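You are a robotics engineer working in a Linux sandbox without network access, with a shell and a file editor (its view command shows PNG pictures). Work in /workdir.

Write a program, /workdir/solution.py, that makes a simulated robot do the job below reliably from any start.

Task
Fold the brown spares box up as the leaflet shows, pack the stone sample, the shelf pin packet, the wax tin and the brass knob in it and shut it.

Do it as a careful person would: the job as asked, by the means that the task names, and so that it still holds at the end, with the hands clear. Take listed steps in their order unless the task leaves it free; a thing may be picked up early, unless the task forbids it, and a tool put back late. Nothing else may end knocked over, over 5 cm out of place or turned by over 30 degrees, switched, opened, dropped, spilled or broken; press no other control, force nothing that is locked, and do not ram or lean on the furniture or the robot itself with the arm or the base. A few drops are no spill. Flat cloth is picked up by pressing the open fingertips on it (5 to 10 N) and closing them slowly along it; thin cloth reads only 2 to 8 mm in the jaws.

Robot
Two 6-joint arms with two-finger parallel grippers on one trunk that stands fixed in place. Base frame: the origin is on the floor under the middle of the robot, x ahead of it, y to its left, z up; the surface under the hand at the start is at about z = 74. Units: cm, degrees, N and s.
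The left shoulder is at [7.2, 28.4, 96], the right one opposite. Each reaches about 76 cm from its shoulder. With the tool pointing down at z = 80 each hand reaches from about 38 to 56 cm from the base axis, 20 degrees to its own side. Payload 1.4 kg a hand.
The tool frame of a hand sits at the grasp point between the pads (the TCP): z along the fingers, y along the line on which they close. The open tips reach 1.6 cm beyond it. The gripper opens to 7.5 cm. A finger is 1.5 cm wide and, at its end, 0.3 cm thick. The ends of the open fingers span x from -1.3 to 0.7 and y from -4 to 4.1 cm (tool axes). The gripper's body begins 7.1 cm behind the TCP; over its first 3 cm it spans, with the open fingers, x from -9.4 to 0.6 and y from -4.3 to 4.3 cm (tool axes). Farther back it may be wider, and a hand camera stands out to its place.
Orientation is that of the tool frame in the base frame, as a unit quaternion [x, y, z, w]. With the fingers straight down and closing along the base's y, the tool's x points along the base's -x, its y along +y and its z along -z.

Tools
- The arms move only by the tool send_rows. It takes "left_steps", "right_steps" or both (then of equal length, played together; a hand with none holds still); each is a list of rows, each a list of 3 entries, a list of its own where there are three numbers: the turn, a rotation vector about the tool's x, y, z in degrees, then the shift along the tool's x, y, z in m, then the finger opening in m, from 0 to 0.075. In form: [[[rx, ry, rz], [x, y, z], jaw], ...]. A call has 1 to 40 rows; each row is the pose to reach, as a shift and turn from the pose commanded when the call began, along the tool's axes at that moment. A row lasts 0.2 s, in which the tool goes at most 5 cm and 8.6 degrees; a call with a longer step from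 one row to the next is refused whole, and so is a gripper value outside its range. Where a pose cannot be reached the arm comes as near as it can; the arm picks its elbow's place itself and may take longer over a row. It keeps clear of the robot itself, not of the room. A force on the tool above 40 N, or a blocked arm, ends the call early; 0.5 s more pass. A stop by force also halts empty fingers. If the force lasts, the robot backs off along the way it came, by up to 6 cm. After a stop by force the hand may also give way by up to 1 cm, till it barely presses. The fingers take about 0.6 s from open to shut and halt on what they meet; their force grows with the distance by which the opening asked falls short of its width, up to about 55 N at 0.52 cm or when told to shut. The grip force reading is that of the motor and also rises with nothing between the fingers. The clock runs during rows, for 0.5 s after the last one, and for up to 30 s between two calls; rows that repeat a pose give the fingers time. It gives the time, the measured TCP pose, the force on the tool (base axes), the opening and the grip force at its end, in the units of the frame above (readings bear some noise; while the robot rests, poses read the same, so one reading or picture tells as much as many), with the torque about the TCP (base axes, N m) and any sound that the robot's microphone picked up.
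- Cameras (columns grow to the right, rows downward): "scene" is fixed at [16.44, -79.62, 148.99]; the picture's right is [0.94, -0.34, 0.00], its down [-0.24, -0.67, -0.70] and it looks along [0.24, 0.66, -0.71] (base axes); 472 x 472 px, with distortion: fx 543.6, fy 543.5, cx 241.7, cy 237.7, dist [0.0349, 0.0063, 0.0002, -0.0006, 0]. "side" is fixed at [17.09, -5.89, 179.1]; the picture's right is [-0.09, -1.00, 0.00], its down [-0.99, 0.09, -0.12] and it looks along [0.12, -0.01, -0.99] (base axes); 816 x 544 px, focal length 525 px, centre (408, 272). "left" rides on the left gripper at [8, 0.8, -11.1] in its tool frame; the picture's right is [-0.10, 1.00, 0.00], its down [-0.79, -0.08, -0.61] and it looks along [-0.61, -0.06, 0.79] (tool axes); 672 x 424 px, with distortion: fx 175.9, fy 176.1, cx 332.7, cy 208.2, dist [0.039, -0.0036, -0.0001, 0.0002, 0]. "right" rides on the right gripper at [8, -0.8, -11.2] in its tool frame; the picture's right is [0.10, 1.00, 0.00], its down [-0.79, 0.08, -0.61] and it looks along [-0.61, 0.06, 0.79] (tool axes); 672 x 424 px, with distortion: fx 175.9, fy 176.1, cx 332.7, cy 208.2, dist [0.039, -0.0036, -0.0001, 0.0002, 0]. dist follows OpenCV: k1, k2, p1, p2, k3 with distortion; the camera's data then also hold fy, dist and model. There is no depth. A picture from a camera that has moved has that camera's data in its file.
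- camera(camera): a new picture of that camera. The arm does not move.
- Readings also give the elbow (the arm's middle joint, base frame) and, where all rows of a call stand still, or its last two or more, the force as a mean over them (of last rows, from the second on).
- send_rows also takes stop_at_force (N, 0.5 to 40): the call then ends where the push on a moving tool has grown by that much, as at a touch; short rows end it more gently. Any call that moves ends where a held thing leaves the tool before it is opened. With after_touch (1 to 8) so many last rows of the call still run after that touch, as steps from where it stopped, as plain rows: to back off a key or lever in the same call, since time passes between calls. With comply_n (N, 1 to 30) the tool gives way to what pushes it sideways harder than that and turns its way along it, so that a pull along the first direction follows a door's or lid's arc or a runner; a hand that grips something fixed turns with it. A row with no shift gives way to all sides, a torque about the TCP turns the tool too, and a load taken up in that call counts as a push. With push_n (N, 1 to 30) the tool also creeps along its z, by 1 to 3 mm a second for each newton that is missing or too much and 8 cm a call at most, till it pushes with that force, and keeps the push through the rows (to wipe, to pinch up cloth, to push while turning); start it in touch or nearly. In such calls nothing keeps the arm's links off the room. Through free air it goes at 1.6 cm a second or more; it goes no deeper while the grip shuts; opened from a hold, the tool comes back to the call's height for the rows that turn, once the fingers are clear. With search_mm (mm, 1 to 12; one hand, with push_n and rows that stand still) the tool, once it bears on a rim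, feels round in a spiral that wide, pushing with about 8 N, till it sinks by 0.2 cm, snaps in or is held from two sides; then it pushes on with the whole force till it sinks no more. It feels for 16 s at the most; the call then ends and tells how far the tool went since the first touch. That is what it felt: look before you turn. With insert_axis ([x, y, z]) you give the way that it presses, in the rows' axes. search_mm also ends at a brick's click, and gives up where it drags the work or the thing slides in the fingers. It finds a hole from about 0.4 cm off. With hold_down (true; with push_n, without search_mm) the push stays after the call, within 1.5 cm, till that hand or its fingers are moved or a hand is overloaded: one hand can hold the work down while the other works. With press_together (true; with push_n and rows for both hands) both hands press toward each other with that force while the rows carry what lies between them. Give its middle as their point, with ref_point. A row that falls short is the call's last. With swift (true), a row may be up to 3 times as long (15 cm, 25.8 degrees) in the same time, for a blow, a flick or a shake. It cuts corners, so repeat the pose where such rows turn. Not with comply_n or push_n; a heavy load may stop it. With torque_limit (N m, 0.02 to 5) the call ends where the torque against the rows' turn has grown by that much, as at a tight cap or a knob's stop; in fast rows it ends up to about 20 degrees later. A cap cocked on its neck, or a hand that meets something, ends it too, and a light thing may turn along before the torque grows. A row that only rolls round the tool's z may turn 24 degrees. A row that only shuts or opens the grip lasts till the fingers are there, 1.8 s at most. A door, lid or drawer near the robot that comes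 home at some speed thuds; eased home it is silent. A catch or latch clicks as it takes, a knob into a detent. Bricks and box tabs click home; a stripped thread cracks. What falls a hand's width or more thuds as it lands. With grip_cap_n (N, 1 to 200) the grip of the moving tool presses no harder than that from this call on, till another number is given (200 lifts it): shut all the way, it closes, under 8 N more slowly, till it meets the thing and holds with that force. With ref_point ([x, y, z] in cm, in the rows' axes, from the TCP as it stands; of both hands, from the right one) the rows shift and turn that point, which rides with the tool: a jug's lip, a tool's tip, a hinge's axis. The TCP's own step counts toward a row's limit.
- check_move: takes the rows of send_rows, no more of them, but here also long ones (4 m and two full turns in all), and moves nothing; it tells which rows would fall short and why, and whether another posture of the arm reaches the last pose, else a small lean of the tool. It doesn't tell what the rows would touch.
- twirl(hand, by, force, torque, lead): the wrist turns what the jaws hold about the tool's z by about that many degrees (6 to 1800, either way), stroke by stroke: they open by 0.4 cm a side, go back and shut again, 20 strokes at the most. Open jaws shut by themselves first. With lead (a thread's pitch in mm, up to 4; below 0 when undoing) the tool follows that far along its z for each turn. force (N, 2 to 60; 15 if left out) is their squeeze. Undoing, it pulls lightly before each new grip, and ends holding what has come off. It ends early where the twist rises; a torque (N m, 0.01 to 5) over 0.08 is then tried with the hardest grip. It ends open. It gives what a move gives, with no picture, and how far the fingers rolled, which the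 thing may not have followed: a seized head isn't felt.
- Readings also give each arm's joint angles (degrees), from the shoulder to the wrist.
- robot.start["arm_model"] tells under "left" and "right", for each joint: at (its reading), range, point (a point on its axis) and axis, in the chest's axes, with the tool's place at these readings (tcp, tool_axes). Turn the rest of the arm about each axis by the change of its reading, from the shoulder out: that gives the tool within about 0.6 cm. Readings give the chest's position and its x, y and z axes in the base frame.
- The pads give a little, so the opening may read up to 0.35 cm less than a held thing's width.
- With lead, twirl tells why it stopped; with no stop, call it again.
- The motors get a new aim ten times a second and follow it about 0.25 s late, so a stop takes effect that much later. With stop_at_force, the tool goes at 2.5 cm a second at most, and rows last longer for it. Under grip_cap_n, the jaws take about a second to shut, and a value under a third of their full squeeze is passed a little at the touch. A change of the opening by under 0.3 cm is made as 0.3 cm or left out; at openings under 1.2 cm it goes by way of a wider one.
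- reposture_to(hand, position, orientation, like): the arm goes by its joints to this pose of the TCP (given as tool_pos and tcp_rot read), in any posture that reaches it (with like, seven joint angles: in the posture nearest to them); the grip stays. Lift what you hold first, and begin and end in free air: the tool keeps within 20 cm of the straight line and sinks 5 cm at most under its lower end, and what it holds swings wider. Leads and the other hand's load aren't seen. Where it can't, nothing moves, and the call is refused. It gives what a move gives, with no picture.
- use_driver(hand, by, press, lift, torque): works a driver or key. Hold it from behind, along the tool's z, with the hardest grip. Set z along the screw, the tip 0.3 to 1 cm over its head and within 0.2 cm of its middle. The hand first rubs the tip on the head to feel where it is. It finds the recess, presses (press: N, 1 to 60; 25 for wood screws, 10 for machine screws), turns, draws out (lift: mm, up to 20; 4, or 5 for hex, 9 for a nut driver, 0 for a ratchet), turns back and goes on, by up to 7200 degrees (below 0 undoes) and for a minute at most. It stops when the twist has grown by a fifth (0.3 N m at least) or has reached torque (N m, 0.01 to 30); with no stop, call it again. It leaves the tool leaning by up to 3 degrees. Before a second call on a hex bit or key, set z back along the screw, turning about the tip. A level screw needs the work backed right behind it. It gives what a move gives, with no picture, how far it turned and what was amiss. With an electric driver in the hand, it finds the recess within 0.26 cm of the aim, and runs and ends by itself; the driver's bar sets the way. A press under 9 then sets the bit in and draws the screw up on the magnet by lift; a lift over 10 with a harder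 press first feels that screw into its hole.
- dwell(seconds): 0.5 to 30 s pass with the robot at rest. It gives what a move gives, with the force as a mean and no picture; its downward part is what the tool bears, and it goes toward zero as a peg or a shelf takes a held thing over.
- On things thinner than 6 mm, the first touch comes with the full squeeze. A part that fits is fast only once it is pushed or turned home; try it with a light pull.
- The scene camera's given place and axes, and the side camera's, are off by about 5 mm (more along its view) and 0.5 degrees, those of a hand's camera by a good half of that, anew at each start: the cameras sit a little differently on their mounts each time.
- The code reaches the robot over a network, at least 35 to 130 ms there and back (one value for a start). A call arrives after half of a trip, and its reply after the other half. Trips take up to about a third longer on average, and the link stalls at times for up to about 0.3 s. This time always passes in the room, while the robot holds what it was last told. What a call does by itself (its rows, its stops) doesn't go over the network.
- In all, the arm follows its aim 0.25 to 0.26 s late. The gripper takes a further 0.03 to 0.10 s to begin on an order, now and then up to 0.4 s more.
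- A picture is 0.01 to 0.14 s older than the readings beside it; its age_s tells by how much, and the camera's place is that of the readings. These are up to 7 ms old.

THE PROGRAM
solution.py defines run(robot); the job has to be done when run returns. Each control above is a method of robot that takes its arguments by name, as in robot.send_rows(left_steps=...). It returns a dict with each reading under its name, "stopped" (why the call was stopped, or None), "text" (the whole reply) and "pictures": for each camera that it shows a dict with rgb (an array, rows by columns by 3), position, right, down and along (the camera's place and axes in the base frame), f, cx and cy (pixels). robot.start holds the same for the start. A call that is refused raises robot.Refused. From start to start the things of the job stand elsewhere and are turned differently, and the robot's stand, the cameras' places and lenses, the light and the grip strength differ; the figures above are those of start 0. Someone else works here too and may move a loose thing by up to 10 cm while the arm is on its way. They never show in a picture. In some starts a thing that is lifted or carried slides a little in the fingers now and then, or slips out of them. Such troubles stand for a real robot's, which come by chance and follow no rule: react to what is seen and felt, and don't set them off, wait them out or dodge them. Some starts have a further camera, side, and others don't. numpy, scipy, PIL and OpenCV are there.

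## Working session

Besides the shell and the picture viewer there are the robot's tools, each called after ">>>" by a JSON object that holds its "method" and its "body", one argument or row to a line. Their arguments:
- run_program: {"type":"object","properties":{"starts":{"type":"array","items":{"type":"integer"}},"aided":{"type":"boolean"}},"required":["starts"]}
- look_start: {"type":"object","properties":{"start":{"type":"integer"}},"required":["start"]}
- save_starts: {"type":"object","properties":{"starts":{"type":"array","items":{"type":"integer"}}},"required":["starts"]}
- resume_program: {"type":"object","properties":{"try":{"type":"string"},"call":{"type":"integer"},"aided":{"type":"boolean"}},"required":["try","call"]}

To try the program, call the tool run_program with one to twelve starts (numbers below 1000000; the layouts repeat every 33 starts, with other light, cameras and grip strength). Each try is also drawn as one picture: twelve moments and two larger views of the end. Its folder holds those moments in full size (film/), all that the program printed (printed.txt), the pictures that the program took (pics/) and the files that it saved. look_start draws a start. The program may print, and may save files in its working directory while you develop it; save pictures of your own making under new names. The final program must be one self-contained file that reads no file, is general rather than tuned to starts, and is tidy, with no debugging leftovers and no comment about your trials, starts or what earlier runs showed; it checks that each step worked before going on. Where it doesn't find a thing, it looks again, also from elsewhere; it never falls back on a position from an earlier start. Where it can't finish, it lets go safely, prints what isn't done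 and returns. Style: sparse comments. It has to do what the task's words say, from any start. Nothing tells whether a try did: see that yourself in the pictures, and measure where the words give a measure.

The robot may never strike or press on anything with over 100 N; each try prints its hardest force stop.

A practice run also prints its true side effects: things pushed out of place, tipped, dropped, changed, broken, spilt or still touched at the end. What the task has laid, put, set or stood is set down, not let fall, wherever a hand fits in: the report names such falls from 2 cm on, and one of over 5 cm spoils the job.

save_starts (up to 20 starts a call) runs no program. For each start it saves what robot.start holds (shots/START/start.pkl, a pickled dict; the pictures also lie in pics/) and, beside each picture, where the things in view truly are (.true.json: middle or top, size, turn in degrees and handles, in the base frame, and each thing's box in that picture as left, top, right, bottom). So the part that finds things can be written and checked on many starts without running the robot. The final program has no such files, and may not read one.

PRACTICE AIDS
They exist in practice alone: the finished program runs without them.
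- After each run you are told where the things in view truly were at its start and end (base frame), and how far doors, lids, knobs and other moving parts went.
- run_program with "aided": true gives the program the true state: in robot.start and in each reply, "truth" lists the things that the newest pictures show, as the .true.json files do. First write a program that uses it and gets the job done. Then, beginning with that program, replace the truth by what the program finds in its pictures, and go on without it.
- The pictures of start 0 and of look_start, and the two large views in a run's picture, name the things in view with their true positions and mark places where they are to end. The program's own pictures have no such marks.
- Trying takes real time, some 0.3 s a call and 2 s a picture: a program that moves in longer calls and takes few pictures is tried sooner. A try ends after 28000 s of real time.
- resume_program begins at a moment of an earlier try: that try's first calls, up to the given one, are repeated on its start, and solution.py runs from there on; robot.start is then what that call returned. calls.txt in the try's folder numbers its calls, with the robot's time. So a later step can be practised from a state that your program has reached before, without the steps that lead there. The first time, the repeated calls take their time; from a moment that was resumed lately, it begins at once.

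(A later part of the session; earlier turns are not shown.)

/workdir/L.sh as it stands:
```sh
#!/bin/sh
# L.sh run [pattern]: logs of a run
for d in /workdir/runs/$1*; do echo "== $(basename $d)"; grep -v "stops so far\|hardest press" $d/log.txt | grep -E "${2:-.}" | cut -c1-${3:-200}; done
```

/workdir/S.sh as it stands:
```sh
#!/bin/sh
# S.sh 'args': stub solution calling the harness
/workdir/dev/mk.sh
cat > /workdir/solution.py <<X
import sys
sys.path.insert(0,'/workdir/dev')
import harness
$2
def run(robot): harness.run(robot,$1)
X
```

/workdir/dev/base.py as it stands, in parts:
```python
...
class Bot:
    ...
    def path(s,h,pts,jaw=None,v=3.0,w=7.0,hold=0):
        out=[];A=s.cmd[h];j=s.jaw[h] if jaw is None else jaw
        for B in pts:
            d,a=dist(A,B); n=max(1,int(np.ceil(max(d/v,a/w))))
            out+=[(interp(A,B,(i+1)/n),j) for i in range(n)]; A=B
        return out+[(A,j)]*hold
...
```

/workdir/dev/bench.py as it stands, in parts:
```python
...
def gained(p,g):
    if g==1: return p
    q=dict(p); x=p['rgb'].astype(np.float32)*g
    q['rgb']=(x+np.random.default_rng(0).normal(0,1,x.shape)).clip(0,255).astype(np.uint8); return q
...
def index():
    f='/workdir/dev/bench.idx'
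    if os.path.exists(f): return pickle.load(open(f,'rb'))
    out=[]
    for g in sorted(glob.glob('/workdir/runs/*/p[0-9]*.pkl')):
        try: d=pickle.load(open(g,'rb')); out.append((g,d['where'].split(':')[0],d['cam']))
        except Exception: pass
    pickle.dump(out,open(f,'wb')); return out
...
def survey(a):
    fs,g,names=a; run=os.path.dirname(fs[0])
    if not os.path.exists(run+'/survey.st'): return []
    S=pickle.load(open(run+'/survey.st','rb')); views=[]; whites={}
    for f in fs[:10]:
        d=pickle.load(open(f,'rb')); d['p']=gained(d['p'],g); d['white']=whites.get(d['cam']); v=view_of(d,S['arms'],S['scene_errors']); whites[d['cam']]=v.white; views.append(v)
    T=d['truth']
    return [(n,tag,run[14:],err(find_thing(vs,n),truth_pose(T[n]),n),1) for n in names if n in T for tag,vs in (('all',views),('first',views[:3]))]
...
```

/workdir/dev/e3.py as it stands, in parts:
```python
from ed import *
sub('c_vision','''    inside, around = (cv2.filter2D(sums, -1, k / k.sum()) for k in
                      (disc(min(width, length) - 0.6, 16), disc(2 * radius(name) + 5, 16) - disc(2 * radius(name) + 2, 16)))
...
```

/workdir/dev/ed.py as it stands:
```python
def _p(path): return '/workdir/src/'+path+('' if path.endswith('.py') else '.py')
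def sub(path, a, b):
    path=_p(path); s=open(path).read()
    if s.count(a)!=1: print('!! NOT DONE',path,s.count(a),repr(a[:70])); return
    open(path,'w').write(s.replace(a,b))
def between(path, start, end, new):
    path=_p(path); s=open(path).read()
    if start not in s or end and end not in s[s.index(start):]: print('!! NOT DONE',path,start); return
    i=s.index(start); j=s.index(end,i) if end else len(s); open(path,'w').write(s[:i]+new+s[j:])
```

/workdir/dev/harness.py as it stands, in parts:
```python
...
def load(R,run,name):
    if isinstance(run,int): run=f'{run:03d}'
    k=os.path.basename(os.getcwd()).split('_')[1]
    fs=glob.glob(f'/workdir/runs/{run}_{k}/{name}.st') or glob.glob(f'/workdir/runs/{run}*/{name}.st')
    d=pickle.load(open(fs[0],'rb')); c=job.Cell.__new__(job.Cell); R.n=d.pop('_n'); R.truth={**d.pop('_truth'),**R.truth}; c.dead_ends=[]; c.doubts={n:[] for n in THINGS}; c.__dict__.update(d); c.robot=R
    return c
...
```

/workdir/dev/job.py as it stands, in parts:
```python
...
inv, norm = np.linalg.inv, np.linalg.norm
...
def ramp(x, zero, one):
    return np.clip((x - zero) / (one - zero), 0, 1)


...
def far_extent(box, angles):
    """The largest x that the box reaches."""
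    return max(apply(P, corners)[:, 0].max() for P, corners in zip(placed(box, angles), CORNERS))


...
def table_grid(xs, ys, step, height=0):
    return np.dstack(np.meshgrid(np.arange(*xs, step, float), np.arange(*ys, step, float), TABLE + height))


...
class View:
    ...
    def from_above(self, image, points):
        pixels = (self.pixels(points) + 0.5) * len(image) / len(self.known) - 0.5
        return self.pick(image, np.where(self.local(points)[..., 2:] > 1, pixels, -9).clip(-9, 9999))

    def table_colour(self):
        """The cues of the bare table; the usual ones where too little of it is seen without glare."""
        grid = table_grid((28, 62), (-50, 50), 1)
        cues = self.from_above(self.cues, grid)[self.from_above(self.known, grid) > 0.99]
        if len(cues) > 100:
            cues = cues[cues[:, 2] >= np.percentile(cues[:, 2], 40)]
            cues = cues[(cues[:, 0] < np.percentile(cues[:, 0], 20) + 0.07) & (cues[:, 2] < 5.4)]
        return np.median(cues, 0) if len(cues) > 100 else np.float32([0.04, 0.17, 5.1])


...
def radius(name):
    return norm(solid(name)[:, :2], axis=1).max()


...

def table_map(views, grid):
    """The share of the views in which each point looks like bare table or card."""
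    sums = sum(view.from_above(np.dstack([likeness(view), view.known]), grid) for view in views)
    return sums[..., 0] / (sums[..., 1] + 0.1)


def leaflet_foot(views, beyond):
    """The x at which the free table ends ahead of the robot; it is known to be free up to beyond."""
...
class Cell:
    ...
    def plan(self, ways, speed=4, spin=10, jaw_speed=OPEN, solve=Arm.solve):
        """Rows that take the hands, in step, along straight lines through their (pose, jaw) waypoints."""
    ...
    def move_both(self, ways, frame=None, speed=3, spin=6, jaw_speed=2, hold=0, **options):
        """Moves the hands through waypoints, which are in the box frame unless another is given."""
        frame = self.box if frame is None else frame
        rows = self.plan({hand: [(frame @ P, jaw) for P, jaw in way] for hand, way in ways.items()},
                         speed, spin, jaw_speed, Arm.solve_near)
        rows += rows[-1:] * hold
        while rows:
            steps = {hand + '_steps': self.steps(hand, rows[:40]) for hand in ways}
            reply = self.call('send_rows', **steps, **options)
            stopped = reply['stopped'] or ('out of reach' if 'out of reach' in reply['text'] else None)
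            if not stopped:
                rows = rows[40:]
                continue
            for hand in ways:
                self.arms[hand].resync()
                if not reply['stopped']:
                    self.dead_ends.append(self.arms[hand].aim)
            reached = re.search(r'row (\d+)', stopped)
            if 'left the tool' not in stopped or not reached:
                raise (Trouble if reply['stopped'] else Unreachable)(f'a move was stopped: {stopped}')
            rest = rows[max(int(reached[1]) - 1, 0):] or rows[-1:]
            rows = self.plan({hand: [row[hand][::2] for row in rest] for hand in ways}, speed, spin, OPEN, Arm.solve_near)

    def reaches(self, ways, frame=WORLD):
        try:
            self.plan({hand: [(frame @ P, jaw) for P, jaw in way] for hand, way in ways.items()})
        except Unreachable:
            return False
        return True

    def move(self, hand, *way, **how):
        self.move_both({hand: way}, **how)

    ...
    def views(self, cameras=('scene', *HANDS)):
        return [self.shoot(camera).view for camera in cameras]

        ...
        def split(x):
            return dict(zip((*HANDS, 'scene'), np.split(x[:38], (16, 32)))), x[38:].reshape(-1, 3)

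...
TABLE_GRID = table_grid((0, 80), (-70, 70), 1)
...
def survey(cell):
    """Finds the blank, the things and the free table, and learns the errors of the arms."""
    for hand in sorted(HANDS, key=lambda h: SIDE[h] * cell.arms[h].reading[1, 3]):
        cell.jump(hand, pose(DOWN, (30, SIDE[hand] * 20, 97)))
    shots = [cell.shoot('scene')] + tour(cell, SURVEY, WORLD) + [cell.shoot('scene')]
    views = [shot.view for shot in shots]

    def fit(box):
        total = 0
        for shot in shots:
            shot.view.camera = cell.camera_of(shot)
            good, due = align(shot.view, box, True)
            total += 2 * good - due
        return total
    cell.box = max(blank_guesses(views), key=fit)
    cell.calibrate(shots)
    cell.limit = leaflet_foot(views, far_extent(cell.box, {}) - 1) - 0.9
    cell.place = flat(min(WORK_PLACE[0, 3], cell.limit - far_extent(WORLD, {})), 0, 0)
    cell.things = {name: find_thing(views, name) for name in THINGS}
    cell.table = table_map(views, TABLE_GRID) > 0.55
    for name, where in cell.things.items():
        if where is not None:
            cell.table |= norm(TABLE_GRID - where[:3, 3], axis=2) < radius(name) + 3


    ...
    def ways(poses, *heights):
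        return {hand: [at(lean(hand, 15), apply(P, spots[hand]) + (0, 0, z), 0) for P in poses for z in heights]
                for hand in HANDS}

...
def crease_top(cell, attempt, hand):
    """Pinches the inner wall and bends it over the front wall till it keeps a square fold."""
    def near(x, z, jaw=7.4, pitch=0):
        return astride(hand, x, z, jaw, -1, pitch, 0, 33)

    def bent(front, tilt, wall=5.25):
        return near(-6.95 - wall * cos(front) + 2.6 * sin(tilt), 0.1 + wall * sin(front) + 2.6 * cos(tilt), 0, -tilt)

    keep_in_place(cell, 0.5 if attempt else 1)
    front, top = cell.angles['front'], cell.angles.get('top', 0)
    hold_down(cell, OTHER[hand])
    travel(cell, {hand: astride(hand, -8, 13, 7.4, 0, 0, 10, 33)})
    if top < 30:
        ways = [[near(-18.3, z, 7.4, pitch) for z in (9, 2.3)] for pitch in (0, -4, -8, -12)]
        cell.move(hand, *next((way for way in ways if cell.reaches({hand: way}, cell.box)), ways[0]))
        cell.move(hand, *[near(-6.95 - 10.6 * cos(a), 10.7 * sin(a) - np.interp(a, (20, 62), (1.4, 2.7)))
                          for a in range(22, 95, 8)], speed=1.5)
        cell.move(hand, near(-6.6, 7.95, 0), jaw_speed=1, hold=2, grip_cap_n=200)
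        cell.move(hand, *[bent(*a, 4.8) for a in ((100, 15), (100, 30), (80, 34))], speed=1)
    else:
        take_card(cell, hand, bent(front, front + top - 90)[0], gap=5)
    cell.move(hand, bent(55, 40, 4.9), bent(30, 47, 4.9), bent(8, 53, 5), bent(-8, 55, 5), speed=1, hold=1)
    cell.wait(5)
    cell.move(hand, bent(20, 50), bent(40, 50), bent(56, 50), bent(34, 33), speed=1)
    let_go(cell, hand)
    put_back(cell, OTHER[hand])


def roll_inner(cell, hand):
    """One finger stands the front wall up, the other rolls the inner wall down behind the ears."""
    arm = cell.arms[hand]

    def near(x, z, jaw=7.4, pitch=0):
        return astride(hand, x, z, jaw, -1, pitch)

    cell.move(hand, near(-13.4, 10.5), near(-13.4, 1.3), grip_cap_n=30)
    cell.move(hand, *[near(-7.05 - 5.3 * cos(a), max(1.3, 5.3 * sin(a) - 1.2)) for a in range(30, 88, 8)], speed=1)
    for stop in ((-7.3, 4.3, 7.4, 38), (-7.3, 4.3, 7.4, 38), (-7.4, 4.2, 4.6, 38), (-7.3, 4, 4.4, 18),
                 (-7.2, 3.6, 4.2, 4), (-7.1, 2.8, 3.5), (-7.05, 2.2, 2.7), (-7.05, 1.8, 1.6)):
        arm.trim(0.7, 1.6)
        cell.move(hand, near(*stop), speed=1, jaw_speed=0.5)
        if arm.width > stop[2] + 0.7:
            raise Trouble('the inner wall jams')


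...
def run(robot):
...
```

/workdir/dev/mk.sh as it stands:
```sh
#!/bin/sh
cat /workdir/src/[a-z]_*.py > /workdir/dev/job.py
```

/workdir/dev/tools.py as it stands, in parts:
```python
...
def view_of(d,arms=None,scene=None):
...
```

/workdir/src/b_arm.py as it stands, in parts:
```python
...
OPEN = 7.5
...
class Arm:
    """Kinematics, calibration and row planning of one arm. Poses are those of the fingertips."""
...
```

```bash
cd /workdir/dev; cat > e1.py <<'E'
from ed import *
sub('g_walls',"""        ways = [[near(-18.3, z, 7.4, pitch) for z in (9, 2.3)] for pitch in (0, -4, -8, -12)]
        cell.move(hand, *next((way for way in ways if cell.reaches({hand: way}, cell.box)), ways[0]))
""","""        ways = [[near(x, z, 7.4, pitch) for z in (9, 2.3)]
                for x, pitch in ((-18.3, 0), (-18.3, -4), (-18.1, -7), (-17.9, -9), (-17.6, -10))]
        cell.move(hand, *next((way for way in ways if cell.reaches({hand: way}, cell.box)), ways[-1]))
""")
sub('d_cell',"""            rows = self.plan({hand: [row[hand][::2] for row in rest] for hand in ways}, speed, spin, OPEN, Arm.solve_near)
""","""            ways = {hand: [row[hand][::2] for row in rest] for hand in ways}
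            rows = self.plan(ways, speed, spin, OPEN, Arm.solve_near)
""")
E
PYTHONPATH=. python3 e1.py; ./mk.sh; awk 'length>120{print FILENAME": "FNR}' ../src/*.py; time python3 mc.py crease crease 200 1.4; cd ..; ./L.sh 084_start87 "roll_inner|latch_inner|click|STATE (crease|roll)" 170;  ./L.sh 084_start89 "roll_inner|latch_inner|click|STATE (crease|roll)" 170
```

```text
rms [0.5 0.4 0.4 2.6 1.4 2.5 0.1 0.2 0.4 0.2 0.1 0.1 0.5 0.2 0.5 0.1] 70
crease robot start_inner:1725 crease_top:1631 solve_near:335 1 [22]
== 084_start87
STATE crease call 214 t 434 | 39.7,0.8,0 LFE:85 top:81 front:23 LS:84 LBE:84 RFE:85 RS:88 RBE:85
218 latch_inner:1647 L -10.2,12.0,13.0 e-0.2,-0.0,0.0 w7.25 F[-1  0 -1] | 39.7,0.8,0 
219 roll_inner:1633 L -10.1,3.5,1.3 e-0.4,0.5,0.0 w7.25 F[0 0 1] | 39.7,0.8,0 
   NEAR roll_inner:1634 2.2
220 roll_inner:1634 L -4.7,3.1,4.1 e-1.0,0.1,0.1 w7.28 F[-5  1  1] | 39.7,0.8,0 LFE:87 front:73 RFE:88
221 roll_inner:1638 L -4.9,3.4,5.5 e-0.5,0.4,-1.0 w7.28 F[-1 -2 -2] | 39.9,0.9,-1 front:68
222 roll_inner:1638 L -4.2,3.1,6.6 e0.2,0.1,-0.0 w7.28 F[-2  0 -1] | 39.9,0.9,-1 t3 LFE:94 top:78 front:80 RS:91
223 roll_inner:1638 L -5.1,3.1,5.9 e0.5,0.1,0.3 w4.60 F[-2  1  2] | 40.1,1.0,-2 t3 LFE:98 top:80 front:85
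224 roll_inner:1638 L -4.5,2.6,5.2 e0.7,-0.4,0.5 w4.29 F[-3  2  2] | 40.1,1.0,-2 t1 top:88 front:90 LS:89 RS:89
225 roll_inner:1638 L -4.4,2.6,4.1 e0.7,-0.4,0.3 w4.29 F[-2  2  2] | 40.1,1.0,-2 LFE:92 top:99 inner:13
226 roll_inner:1638 L -5.0,2.8,2.9 e0.4,-0.2,0.1 w3.51 F[0 1 3] | 40.1,1.0,-2 top:102 inner:33
227 roll_inner:1638 L -5.6,2.8,2.2 e0.1,-0.2,-0.0 w2.68 F[ 4 -1  2] | 40.1,1.0,-2 inner:51
228 roll_inner:1638 L -6.0,2.7,1.9 e0.2,-0.3,0.1 w1.66 F[ 4 -1  1] | 39.9,0.9,-1 top:98 inner:66
229 latch_inner:1660 L -6.0,2.7,0.6 e0.7,-0.3,0.0 w2.37 F[1 1 3] | 39.9,0.9,-1 t1 
230 latch_inner:1661 L -6.6,3.0,1.8 e0.0,0.0,-0.1 w0.60 F[ 3 -3 -4] | 39.7,1.1,-1 t4 top:75 inner:106 RS:92
231 latch_inner:1662 L -6.6,3.0,1.8 e0.0,0.0,-0.1 w0.60 F[ 4 -3 -3] | 39.7,1.1,-1 t4 
232 latch_inner:1663 L -6.8,3.1,0.4 e-0.2,0.1,0.4 w0.62 F[-1  1 14] | 39.6,1.1,0 top:85 inner:95 RS:89
   >> heard: click, click
233 latch_inner:1664 L -7.0,3.1,0.7 e-0.3,0.1,0.1 w2.42 F[-1  0 -2] | 39.6,1.1,-1 top:88 inner:91
234 latch_inner:1665 L -6.9,3.1,0.8 e-0.3,0.1,0.2 w3.02 F[-2  1  0] | 39.6,1.1,-1 t1 
235 latch_inner:1665 L -6.4,5.5,9.3 e0.2,-0.2,0.1 w3.02 F[ 2 -2  0] | 39.6,1.1,-1 t1 
STATE roll call 244 t 482 | 39.6,1.1,-1 LFE:90 top:88 inner:91 front:90 LS:90 LBE:84 RFE:90 RS:89 RBE:85
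== 084_start89
STATE crease call 221 t 438 | 41.7,3.8,-6 LFE:82 LS:84 front:16 top:81 LBE:85 RFE:85 RS:86 RBE:84
238 latch_inner:1647 L -10.0,12.0,12.9 e-0.0,0.0,-0.1 w7.48 F[0 1 0] | 39.6,0.7,1 
239 roll_inner:1633 L -10.0,3.4,1.3 e-0.3,0.4,0.0 w7.48 F[1 0 1] | 39.6,0.7,1 
   NEAR roll_inner:1634 2.2
240 roll_inner:1634 L -5.7,3.2,4.0 e-1.9,0.2,-0.1 w7.50 F[-7  1  5] | 39.7,0.7,0 front:54
241 roll_inner:1638 L -4.2,3.4,5.6 e0.2,0.4,-1.0 w7.50 F[-1 -1 -2] | 39.9,0.8,-1 LFE:88 front:75 RFE:89
242 roll_inner:1638 L -3.8,3.1,6.6 e0.6,0.1,-0.0 w7.50 F[-1  1 -3] | 39.9,0.8,-1 t3 LFE:99 front:84 top:77 RS:92
243 roll_inner:1638 L -5.1,2.9,6.0 e0.5,-0.1,0.4 w4.58 F[-1  1  1] | 40.0,0.8,-1 t3 LFE:92
244 roll_inner:1638 L -4.4,2.7,5.3 e0.8,-0.3,0.6 w4.56 F[-3  3  1] | 39.9,0.8,-1 LFE:95 LS:88 front:88 top:83 RS:89
245 roll_inner:1638 L -4.4,2.7,4.1 e0.7,-0.3,0.4 w4.28 F[-1  2  6] | 40.0,0.8,-1 LFE:92 front:90 inner:25 RFE:98
246 roll_inner:1638 L -5.0,2.7,2.8 e0.3,-0.3,0.0 w3.54 F[-1  1  3] | 39.9,0.8,-1 LFE:90 LS:90 front:88 top:92 inner:43 RFE:90
247 roll_inner:1638 L -5.7,2.7,2.1 e-0.0,-0.3,-0.1 w2.70 F[ 3 -1  1] | 39.9,0.8,-1 top:99 inner:54
248 roll_inner:1638 L -6.0,2.7,1.9 e0.2,-0.3,0.1 w1.56 F[ 3 -1  4] | 39.8,0.7,0 top:96 inner:69
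249 latch_inner:1660 L -5.9,2.7,0.7 e0.7,-0.3,0.1 w2.46 F[2 0 2] | 39.7,0.7,0 top:99 inner:64
250 latch_inner:1661 L -6.4,3.1,1.9 e0.3,0.1,-0.0 w1.18 F[ 4 -4 -4] | 39.4,1.0,0 t4 top:78 inner:95 RS:92
251 latch_inner:1662 L -6.4,3.1,1.9 e0.3,0.1,-0.0 w1.04 F[-1  0 -3] | 39.4,1.0,0 t5 inner:98
252 latch_inner:1663 L -6.7,3.1,0.4 e-0.0,0.1,0.4 w1.04 F[-2  2 15] | 39.3,1.0,1 top:76 RS:88
253 latch_inner:1664 L -6.8,3.1,0.6 e-0.1,0.1,0.0 w2.40 F[-1  0 -2] | 39.4,1.0,1 
254 latch_inner:1660 L -6.6,3.0,0.6 e0.1,0.0,0.0 w2.40 F[0 1 2] | 39.4,1.0,0 
255 latch_inner:1661 L -6.8,3.2,1.7 e-0.1,0.2,-0.2 w0.60 F[ 3 -4 -4] | 39.3,1.1,0 t3 inner:103 RS:90
256 latch_inner:1662 L -6.8,3.2,1.8 e-0.2,0.2,-0.1 w0.60 F[ 2 -2 -4] | 39.3,1.1,0 t3 top:78
   >> heard: click, click
257 latch_inner:1663 L -7.0,3.2,0.6 e-0.3,0.2,0.6 w0.62 F[-4  4 22] | 39.3,1.0,1 top:88 inner:92
258 latch_inner:1664 L -6.9,3.1,0.6 e-0.3,0.1,0.0 w2.40 F[ 2 -1 -1] | 39.3,1.1,1 t1 
259 latch_inner:1665 L -6.9,3.1,0.6 e-0.3,0.1,0.0 w3.00 F[-1  2 -1] | 39.3,1.1,1 t1 
260 latch_inner:1665 L -6.3,5.4,9.2 e0.4,-0.4,0.0 w3.00 F[-1  0 -2] | 39.3,1.1,1 t1 
STATE roll call 269 t 514 | 39.3,1.1,1 LFE:90 LS:89 front:90 top:88 inner:91 LBE:85 RFE:90 RS:89 RBE:84
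real	0m45.344s
user	1m28.116s
sys	0m0.870s
```

```bash
cd /workdir/dev; cat > e1.py <<'E'
from ed import *
sub('g_walls',"cell.move(hand, near(*stop), speed=1, jaw_speed=0.5)","cell.move(hand, near(*stop), speed=1, jaw_speed=0.5, stop_at_force=25)")
E
PYTHONPATH=. python3 e1.py; ./mk.sh; cat t22.py; cat > t47.py <<'E'
from bench import *
def one(a):
    fs,g=a; run=os.path.dirname(fs[0])
    if not os.path.exists(run+'/survey.st'): return None
    S=pickle.load(open(run+'/survey.st','rb')); views=[]; whites={}
    for f in fs[:10]:
        d=pickle.load(open(f,'rb')); d['p']=gained(d['p'],g if d['cam']=='right' else 1); d['white']=whites.get(d['cam']); v=view_of(d,S['arms'],S['scene_errors']); whites[d['cam']]=v.white; views.append(v)
    new=table_map(views,TABLE_GRID)>.55
    for n,w in S['things'].items():
        if w is not None: new|=norm(TABLE_GRID-w[:3,3],axis=2)<radius(n)+3
    zone=(abs(TABLE_GRID[...,0]-39)<16)&(abs(abs(TABLE_GRID[...,1])-36)<15)
    foot=leaflet_foot(views,far_extent(S['box'],{})-1)-.9
    return run[14:],(~S['table']&zone).sum(),(~new&zone).sum(),round(foot-S['limit'],1)
if __name__=='__main__':
    G=collections.defaultdict(list)
    for f,w,c in index():
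        if w=='survey': G[os.path.dirname(f)].append(f)
    U={k.split('_')[-1]:v for k,v in G.items() if len(v)>=10}
    for g in (1,1.6):
        with mp.Pool(2) as p: R=[r for r in p.map(one,[(v,g) for v in U.values()]) if r]
        print(g,*[f'{r[0].split("start")[1]}:{r[1]}/{r[2]}/{r[3]}' for r in R])
E
python3 t47.py
```

```text
# dry clear + pack for all layouts
exec(open('t14.py').read().split('for k in map')[0])
OPENBOX={'left side':90,'right side':90,'front':90,'top':90,'inner':90,'back':34,'lid':26,'flap':65,'left wing':90,'right wing':90,'left back ear':90,'right back ear':90,'left front ear':90,'right front ear':90}
fs=job.free_slot
def free_slot(c,*a):
    c.last=fs(c,*a); return c.last
job.free_slot=free_slot
job.spot_near=lambda c,v,n,where,w: shift(-5)@where if w==12 else c.box@pose(rz(-c.last[2]),(*c.last[:2],0)) if w==10 else where
for k in map(int,sys.argv[1:] or range(33)):
    T=truth(k); c=dry_cell(true_box(T)); c.limit=FOOT[k]-1.2; c.place=flat(min(39.2,c.limit-29.85),0,0); c.say=[]; c.held=None; job.ready(c)
    c.table=job.TABLE_GRID[...,0]>FOOT[k]-52; c.things={n:flat(*T[n]['centre'][:2],T[n]['yaw']+90) for n in THINGS}
    for n,P in c.things.items(): c.table|=norm(job.TABLE_GRID-P[:3,3],axis=2)<job.radius(n)+3
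    try:
        job.clear_table(c); c.say.append('||'); c.box=flat(38.5,0,0); c.angles=dict(OPENBOX)
        for n in THINGS: job.pack(c,n)
        print(k,round(c.robot.t),*c.say,*set(warnings()),flush=True)
    except Trouble as e: print(k,*c.say,'!!',e,[f'{f.name}:{f.lineno}' for f in traceback.extract_tb(e.__traceback__) if f.filename.endswith('job.py')],flush=True); warnings()
1 0:0/0/0.0 10:0/0/0.0 11:120/119/0.0 12:5/5/0.0 24:2/2/0.0 4:9/9/0.0 6:0/0/0.0 7:0/0/0.0 8:0/0/0.0 9:0/0/0.0 14:1/1/0.0 15:0/0/0.0 16:0/0/0.0 17:116/113/0.0 18:0/0/0.2 20:0/0/0.0 21:0/0/0.0 37:3/3/0.0 51:0/0/0.0 55:4/0/0.0 56:0/0/0.0 58:0/0/0.0 59:6/6/0.0 60:69/61/0.0 61:1/0/0.0 62:0/0/0.0 63:0/0/0.0 64:0/0/0.0 65:0/0/0.0 68:12/0/0.0 69:1/0/0.0 71:0/0/0.0 76:97/0/0.0
1.6 0:0/0/0.0 10:0/0/0.0 11:120/70/-7.2 12:5/5/0.0 24:2/2/0.0 4:9/9/-6.7 6:0/0/0.0 7:0/0/0.0 8:0/0/0.0 9:0/0/0.0 14:1/1/0.2 15:0/0/0.0 16:0/0/0.0 17:116/61/-0.2 18:0/0/0.0 20:0/0/0.2 21:0/0/-0.8 37:3/3/-0.2 51:0/0/0.5 55:4/0/0.2 56:0/0/0.0 58:0/0/0.0 59:6/6/-0.2 60:69/64/-0.2 61:1/0/-0.2 62:0/0/-0.2 63:0/0/-3.5 64:0/0/0.0 65:0/0/0.0 68:12/0/0.0 69:1/0/-2.0 71:0/0/-8.5 76:97/0/-5.8
```

```bash
cd /workdir/dev; cat > e1.py <<'E'
from ed import *
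between('c_vision',"def table_map(views, grid):",None,'''def pooled(views, grid, cue):
    """The mean of a cue over the views at each point, and how much is seen there; glare counts for little."""
    sums = sum(view.from_above(np.dstack([cue(view), view.known]) * (view.known - 0.8 * view.known * view.glare)[..., None], grid)
               for view in views)
    return sums[..., 0], sums[..., 1]


def table_map(views, grid):
    """Where there is bare table or card."""
    bare, seen = pooled(views, grid, likeness)
    return bare > 0.55 * seen + 0.05


def leaflet_foot(views, beyond):
    """The x at which the free table ends ahead of the robot; it is known to be free up to beyond."""
    grid = table_grid((beyond, 90), (-14, 14), 0.25)
    other, seen = pooled(views, grid, lambda view: ramp(view.cues[..., 1], -0.01, -0.06) * (1 - view.glare))
    ends = (other.sum(0) > 0.3 * seen.sum(0)) | (seen.sum(0) < 10)
    lasting = np.convolve(ends, np.ones(6), 'valid') == 6
    return grid[0, lasting.argmax() if lasting.any() else -1, 0]
''')
between('c_vision',"def pooled(","def table_map",'''def pooled(views, grid, cue):
    """The sum of a cue over the views at each point, and how much is seen there; glare counts for little."""
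    total = seen = 0
    for view in views:
        weight = view.known * (1 - 0.8 * view.glare)
        total, seen = total + view.from_above(cue(view) * weight, grid), seen + view.from_above(weight, grid)
    return total, seen


''')
sub('f_blank',"table_map(views, TABLE_GRID) > 0.55","table_map(views, TABLE_GRID)")
E
PYTHONPATH=. python3 e1.py; ./mk.sh; sed -i 's/table_map(views,TABLE_GRID)>.55/table_map(views,TABLE_GRID)/; s/d\[.p.\]=gained(d\[.p.\],g if d\[.cam.\]==.right. else 1)/d["p"]=gained(d["p"],g[0] if d["cam"]==g[1] else 1)/; s/for g in (1,1.6):/for g in ((1,""),(1.6,"right"),(1.6,"left"),(1.6,"scene")):/' t47.py; python3 t47.py
```

```text
(1, '') 0:0/0/0.0 10:0/0/0.0 11:120/119/0.0 12:5/5/0.0 24:2/2/0.0 4:9/9/0.0 6:0/0/0.0 7:0/0/0.0 8:0/0/0.0 9:0/0/0.0 14:1/2/0.0 15:0/0/0.0 16:0/0/0.0 17:116/113/0.0 18:0/0/0.2 20:0/0/0.0 21:0/0/0.0 37:3/3/0.0 51:0/0/0.0 55:4/0/0.0 56:0/0/0.0 58:0/0/0.0 59:6/6/0.0 60:69/61/0.0 61:1/0/0.0 62:0/0/0.0 63:0/0/0.0 64:0/0/0.0 65:0/0/0.0 68:12/0/0.0 69:1/0/0.0 71:0/0/0.0 76:97/11/0.0
(1.6, 'right') 0:0/0/0.0 10:0/0/0.0 11:120/101/0.0 12:5/5/0.0 24:2/3/0.0 4:9/15/0.2 6:0/2/0.0 7:0/0/0.0 8:0/0/0.0 9:0/0/0.0 14:1/1/0.2 15:0/0/0.0 16:0/0/0.0 17:116/101/-0.2 18:0/0/0.0 20:0/0/0.2 21:0/0/0.0 37:3/5/-0.2 51:0/0/0.8 55:4/0/0.2 56:0/0/0.0 58:0/0/0.0 59:6/7/-0.2 60:69/67/-0.2 61:1/0/-0.2 62:0/0/0.0 63:0/3/-3.5 64:0/0/0.0 65:0/0/0.0 68:12/0/0.0 69:1/1/-0.2 71:0/2/-8.5 76:97/0/0.0
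(1.6, 'left') 0:0/0/0.0 10:0/0/0.0 11:120/101/0.0 12:5/5/0.0 24:2/7/0.0 4:9/0/0.2 6:0/0/0.0 7:0/0/0.0 8:0/0/0.2 9:0/0/0.0 14:1/3/0.2 15:0/0/-0.5 16:0/0/-0.2 17:116/109/-0.2 18:0/0/-0.2 20:0/0/-0.2 21:0/0/0.0 37:3/0/-0.2 51:0/0/0.0 55:4/0/0.0 56:0/0/0.0 58:0/0/0.0 59:6/6/0.0 60:69/70/-1.0 61:1/0/-0.2 62:0/0/0.0 63:0/0/0.0 64:0/0/-0.2 65:0/0/0.0 68:12/0/0.2 69:1/1/0.0 71:0/1/-2.8 76:97/11/0.0
(1.6, 'scene') 0:0/0/0.0 10:0/0/0.0 11:120/119/0.0 12:5/5/0.0 24:2/6/0.0 4:9/10/0.2 6:0/2/0.0 7:0/0/0.2 8:0/0/-0.2 9:0/0/0.0 14:1/3/0.0 15:0/0/0.0 16:0/0/0.0 17:116/113/0.0 18:0/0/0.0 20:0/0/-0.2 21:0/0/0.0 37:3/3/0.0 51:0/0/0.0 55:4/0/0.0 56:0/0/0.0 58:0/0/0.0 59:6/6/0.0 60:69/76/-0.2 61:1/1/-0.2 62:0/0/0.0 63:0/3/0.0 64:0/0/0.0 65:0/0/0.0 68:12/0/0.0 69:1/0/-0.2 71:0/1/-0.2 76:97/11/0.0
```

```bash
cd /workdir/dev; cat > e1.py <<'E'
from ed import *
sub('c_vision',"""            cues = cues[(cues[:, 0] < np.percentile(cues[:, 0], 20) + 0.07) & (cues[:, 2] < 5.4)]
""","""            unclipped = np.exp(cues @ (2 / 3, 1 / 3, 1)) < 245
            cues = cues[(cues[:, 0] < np.percentile(cues[:, 0], 20) + 0.07) & unclipped]
""")
E
PYTHONPATH=. python3 e1.py; ./mk.sh; sed -i 's/for g in ((1,""),(1.6,"right"),(1.6,"left"),(1.6,"scene")):/for g in ((1.3,"right"),(1.6,"right"),(1.6,"left")):/; s/for r in R\])/for r in R if abs(r[3])>.3])/' t47.py; python3 t47.py; sed -i 's/job.spot_near=lambda c,v,n,where,w: .*/job.spot_near=lambda c,v,n,where,w: shift(-5)@where if w==12 else where/' t22.py; sed -i 's/job.spot_near=lambda c,v,n,w,r:c.things\[n\] if r!=10 else [^;]*;/job.spot_near=lambda c,v,n,w,r:w;/' dry2.py; (python3 t22.py $(seq 0 16) > o1.txt 2>&1 & python3 t22.py $(seq 17 32) > o2.txt 2>&1; wait); cat o1.txt o2.txt | cut -c1-150
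```

```text
(1.3, 'right') 4:9/15/0.5 69:1/1/-1.2
(1.6, 'right') 51:0/0/0.8 63:0/3/-3.2
(1.6, 'left') 15:0/0/-0.5
0 147 packet(t0) sample(t0) || sample(t0) packet(t0) tin(t0) knob(t0)
1 182 knob(t24) packet(t24) tin(t0) sample(t0) || sample(t0) packet(t0) tin(t0) knob(t0)
2 166 tin(t0) packet(t0) knob(t0) || sample(t0) packet(t0) tin(t0) knob(t0)
3 146 tin(t0) knob(t0) || sample(t0) packet(t0) tin(t0) knob(t0)
4 146 sample(t0) knob(t0) || sample(t0) packet(t0) tin(t0) knob(t0)
5 176 PULL sample(t0) knob(t0) tin(t43) || sample(t0) packet(t0) tin(t0) knob(t0)
6 126 knob(t0) || sample(t0) packet(t0) tin(t0) knob(t0)
7 174 packet(t0) tin(t34) sample(t0) || sample(t0) packet(t0) tin(t0) knob(t0)
8 170 knob(t0) packet(t24) tin(t0) || sample(t0) packet(t0) tin(t0) knob(t0)
9 152 packet(t24) tin(t0) || sample(t0) packet(t0) tin(t0) knob(t0)
10 158 tin(t0) knob(t0) packet(t0) || sample(t0) packet(t0) tin(t0) knob(t0)
11 166 knob(t0) packet(t43) sample(t12) || sample(t0) packet(t0) tin(t0) knob(t0)
12 149 packet(t12) knob(t0) || sample(t0) packet(t0) tin(t0) knob(t0)
13 142 knob(t0) tin(t0) || sample(t0) packet(t0) tin(t0) knob(t0)
14 172 packet(t0) knob(t0) tin(t24) || sample(t0) packet(t0) tin(t0) knob(t0)
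15 165 sample(t0) tin(t0) packet(t0) || sample(t0) packet(t0) tin(t0) knob(t0)
16 166 sample(t0) tin(t0) packet(t0) || sample(t0) packet(t0) tin(t0) knob(t0)
17 157 packet(t0) sample(t0) || sample(t0) packet(t0) tin(t0) knob(t0)
18 171 tin(t0) packet(t0) || sample(t10) sample(t0) packet(t0) tin(t0) knob(t0)
19 139 knob(t0) packet(t0) || sample(t0) packet(t0) tin(t0) knob(t0)
20 147 tin(t0) knob(t0) || sample(t0) packet(t0) tin(t0) knob(t0)
21 131 knob(t24) || sample(t0) packet(t0) tin(t0) knob(t0)
22 176 tin(t24) packet(t0) knob(t0) || sample(t0) packet(t0) tin(t0) knob(t0)
23 166 sample(t0) knob(t0) tin(t0) || sample(t0) packet(t0) tin(t0) knob(t0)
24 146 tin(t0) knob(t0) || sample(t0) packet(t0) tin(t0) knob(t0)
25 169 knob(t0) packet(t0) sample(t24) || sample(t0) packet(t0) tin(t0) knob(t0)
26 179 packet(t0) tin(t34) sample(t0) || sample(t0) packet(t0) tin(t0) knob(t0)
27 187 packet(t43) sample(t12) tin(t12) knob(t0) || sample(t0) packet(t0) tin(t0) knob(t0)
28 145 knob(t0) packet(t0) || sample(t0) packet(t0) tin(t0) knob(t0)
29 145 sample(t0) tin(t0) || sample(t0) packet(t0) tin(t0) knob(t0)
30 142 sample(t0) packet(t0) || sample(t0) packet(t0) tin(t0) knob(t0)
31 149 packet(t0) sample(t0) || sample(t0) packet(t0) tin(t0) knob(t0)
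32 134 tin(t24) || sample(t0) packet(t0) tin(t0) knob(t0)
```

```bash
cd /workdir; ./S.sh ""; sed -i 's/robot,)/robot)/' solution.py; cat solution.py; cd dev; python3 dry2.py sideR shut 39.2 | cut -c1-150 | tr '\n' ';'
```

```text
import sys
sys.path.insert(0,'/workdir/dev')
import harness

def run(robot): harness.run(robot)
sideR 47 TABLE fold_side:1554 -1.4;sideL 46 TABLE fold_side:1554 -1.4;room 0;earsL 58;earsR 58;tip 24;crease 41 NEAR crease_top:1646 2.4 NEAR crease_top:1648 2.1;roll 70 NEAR roll_inner:1661 2.2;back 33;up 16;wingL 27;wingR 27;flap 37;slot ('left', 'stone sample') [ 2.4  4.1 90. ];stone 30;slot ('right', 'shelf pin packet') [-2.9 -4.9  0. ];pin 24;slot ('left', 'wax tin') [ 2.4 -2.7 90. ];wax 27;slot ('right', 'brass knob') [-2.9  1.2  0. ];brass 25;shut 61;
```

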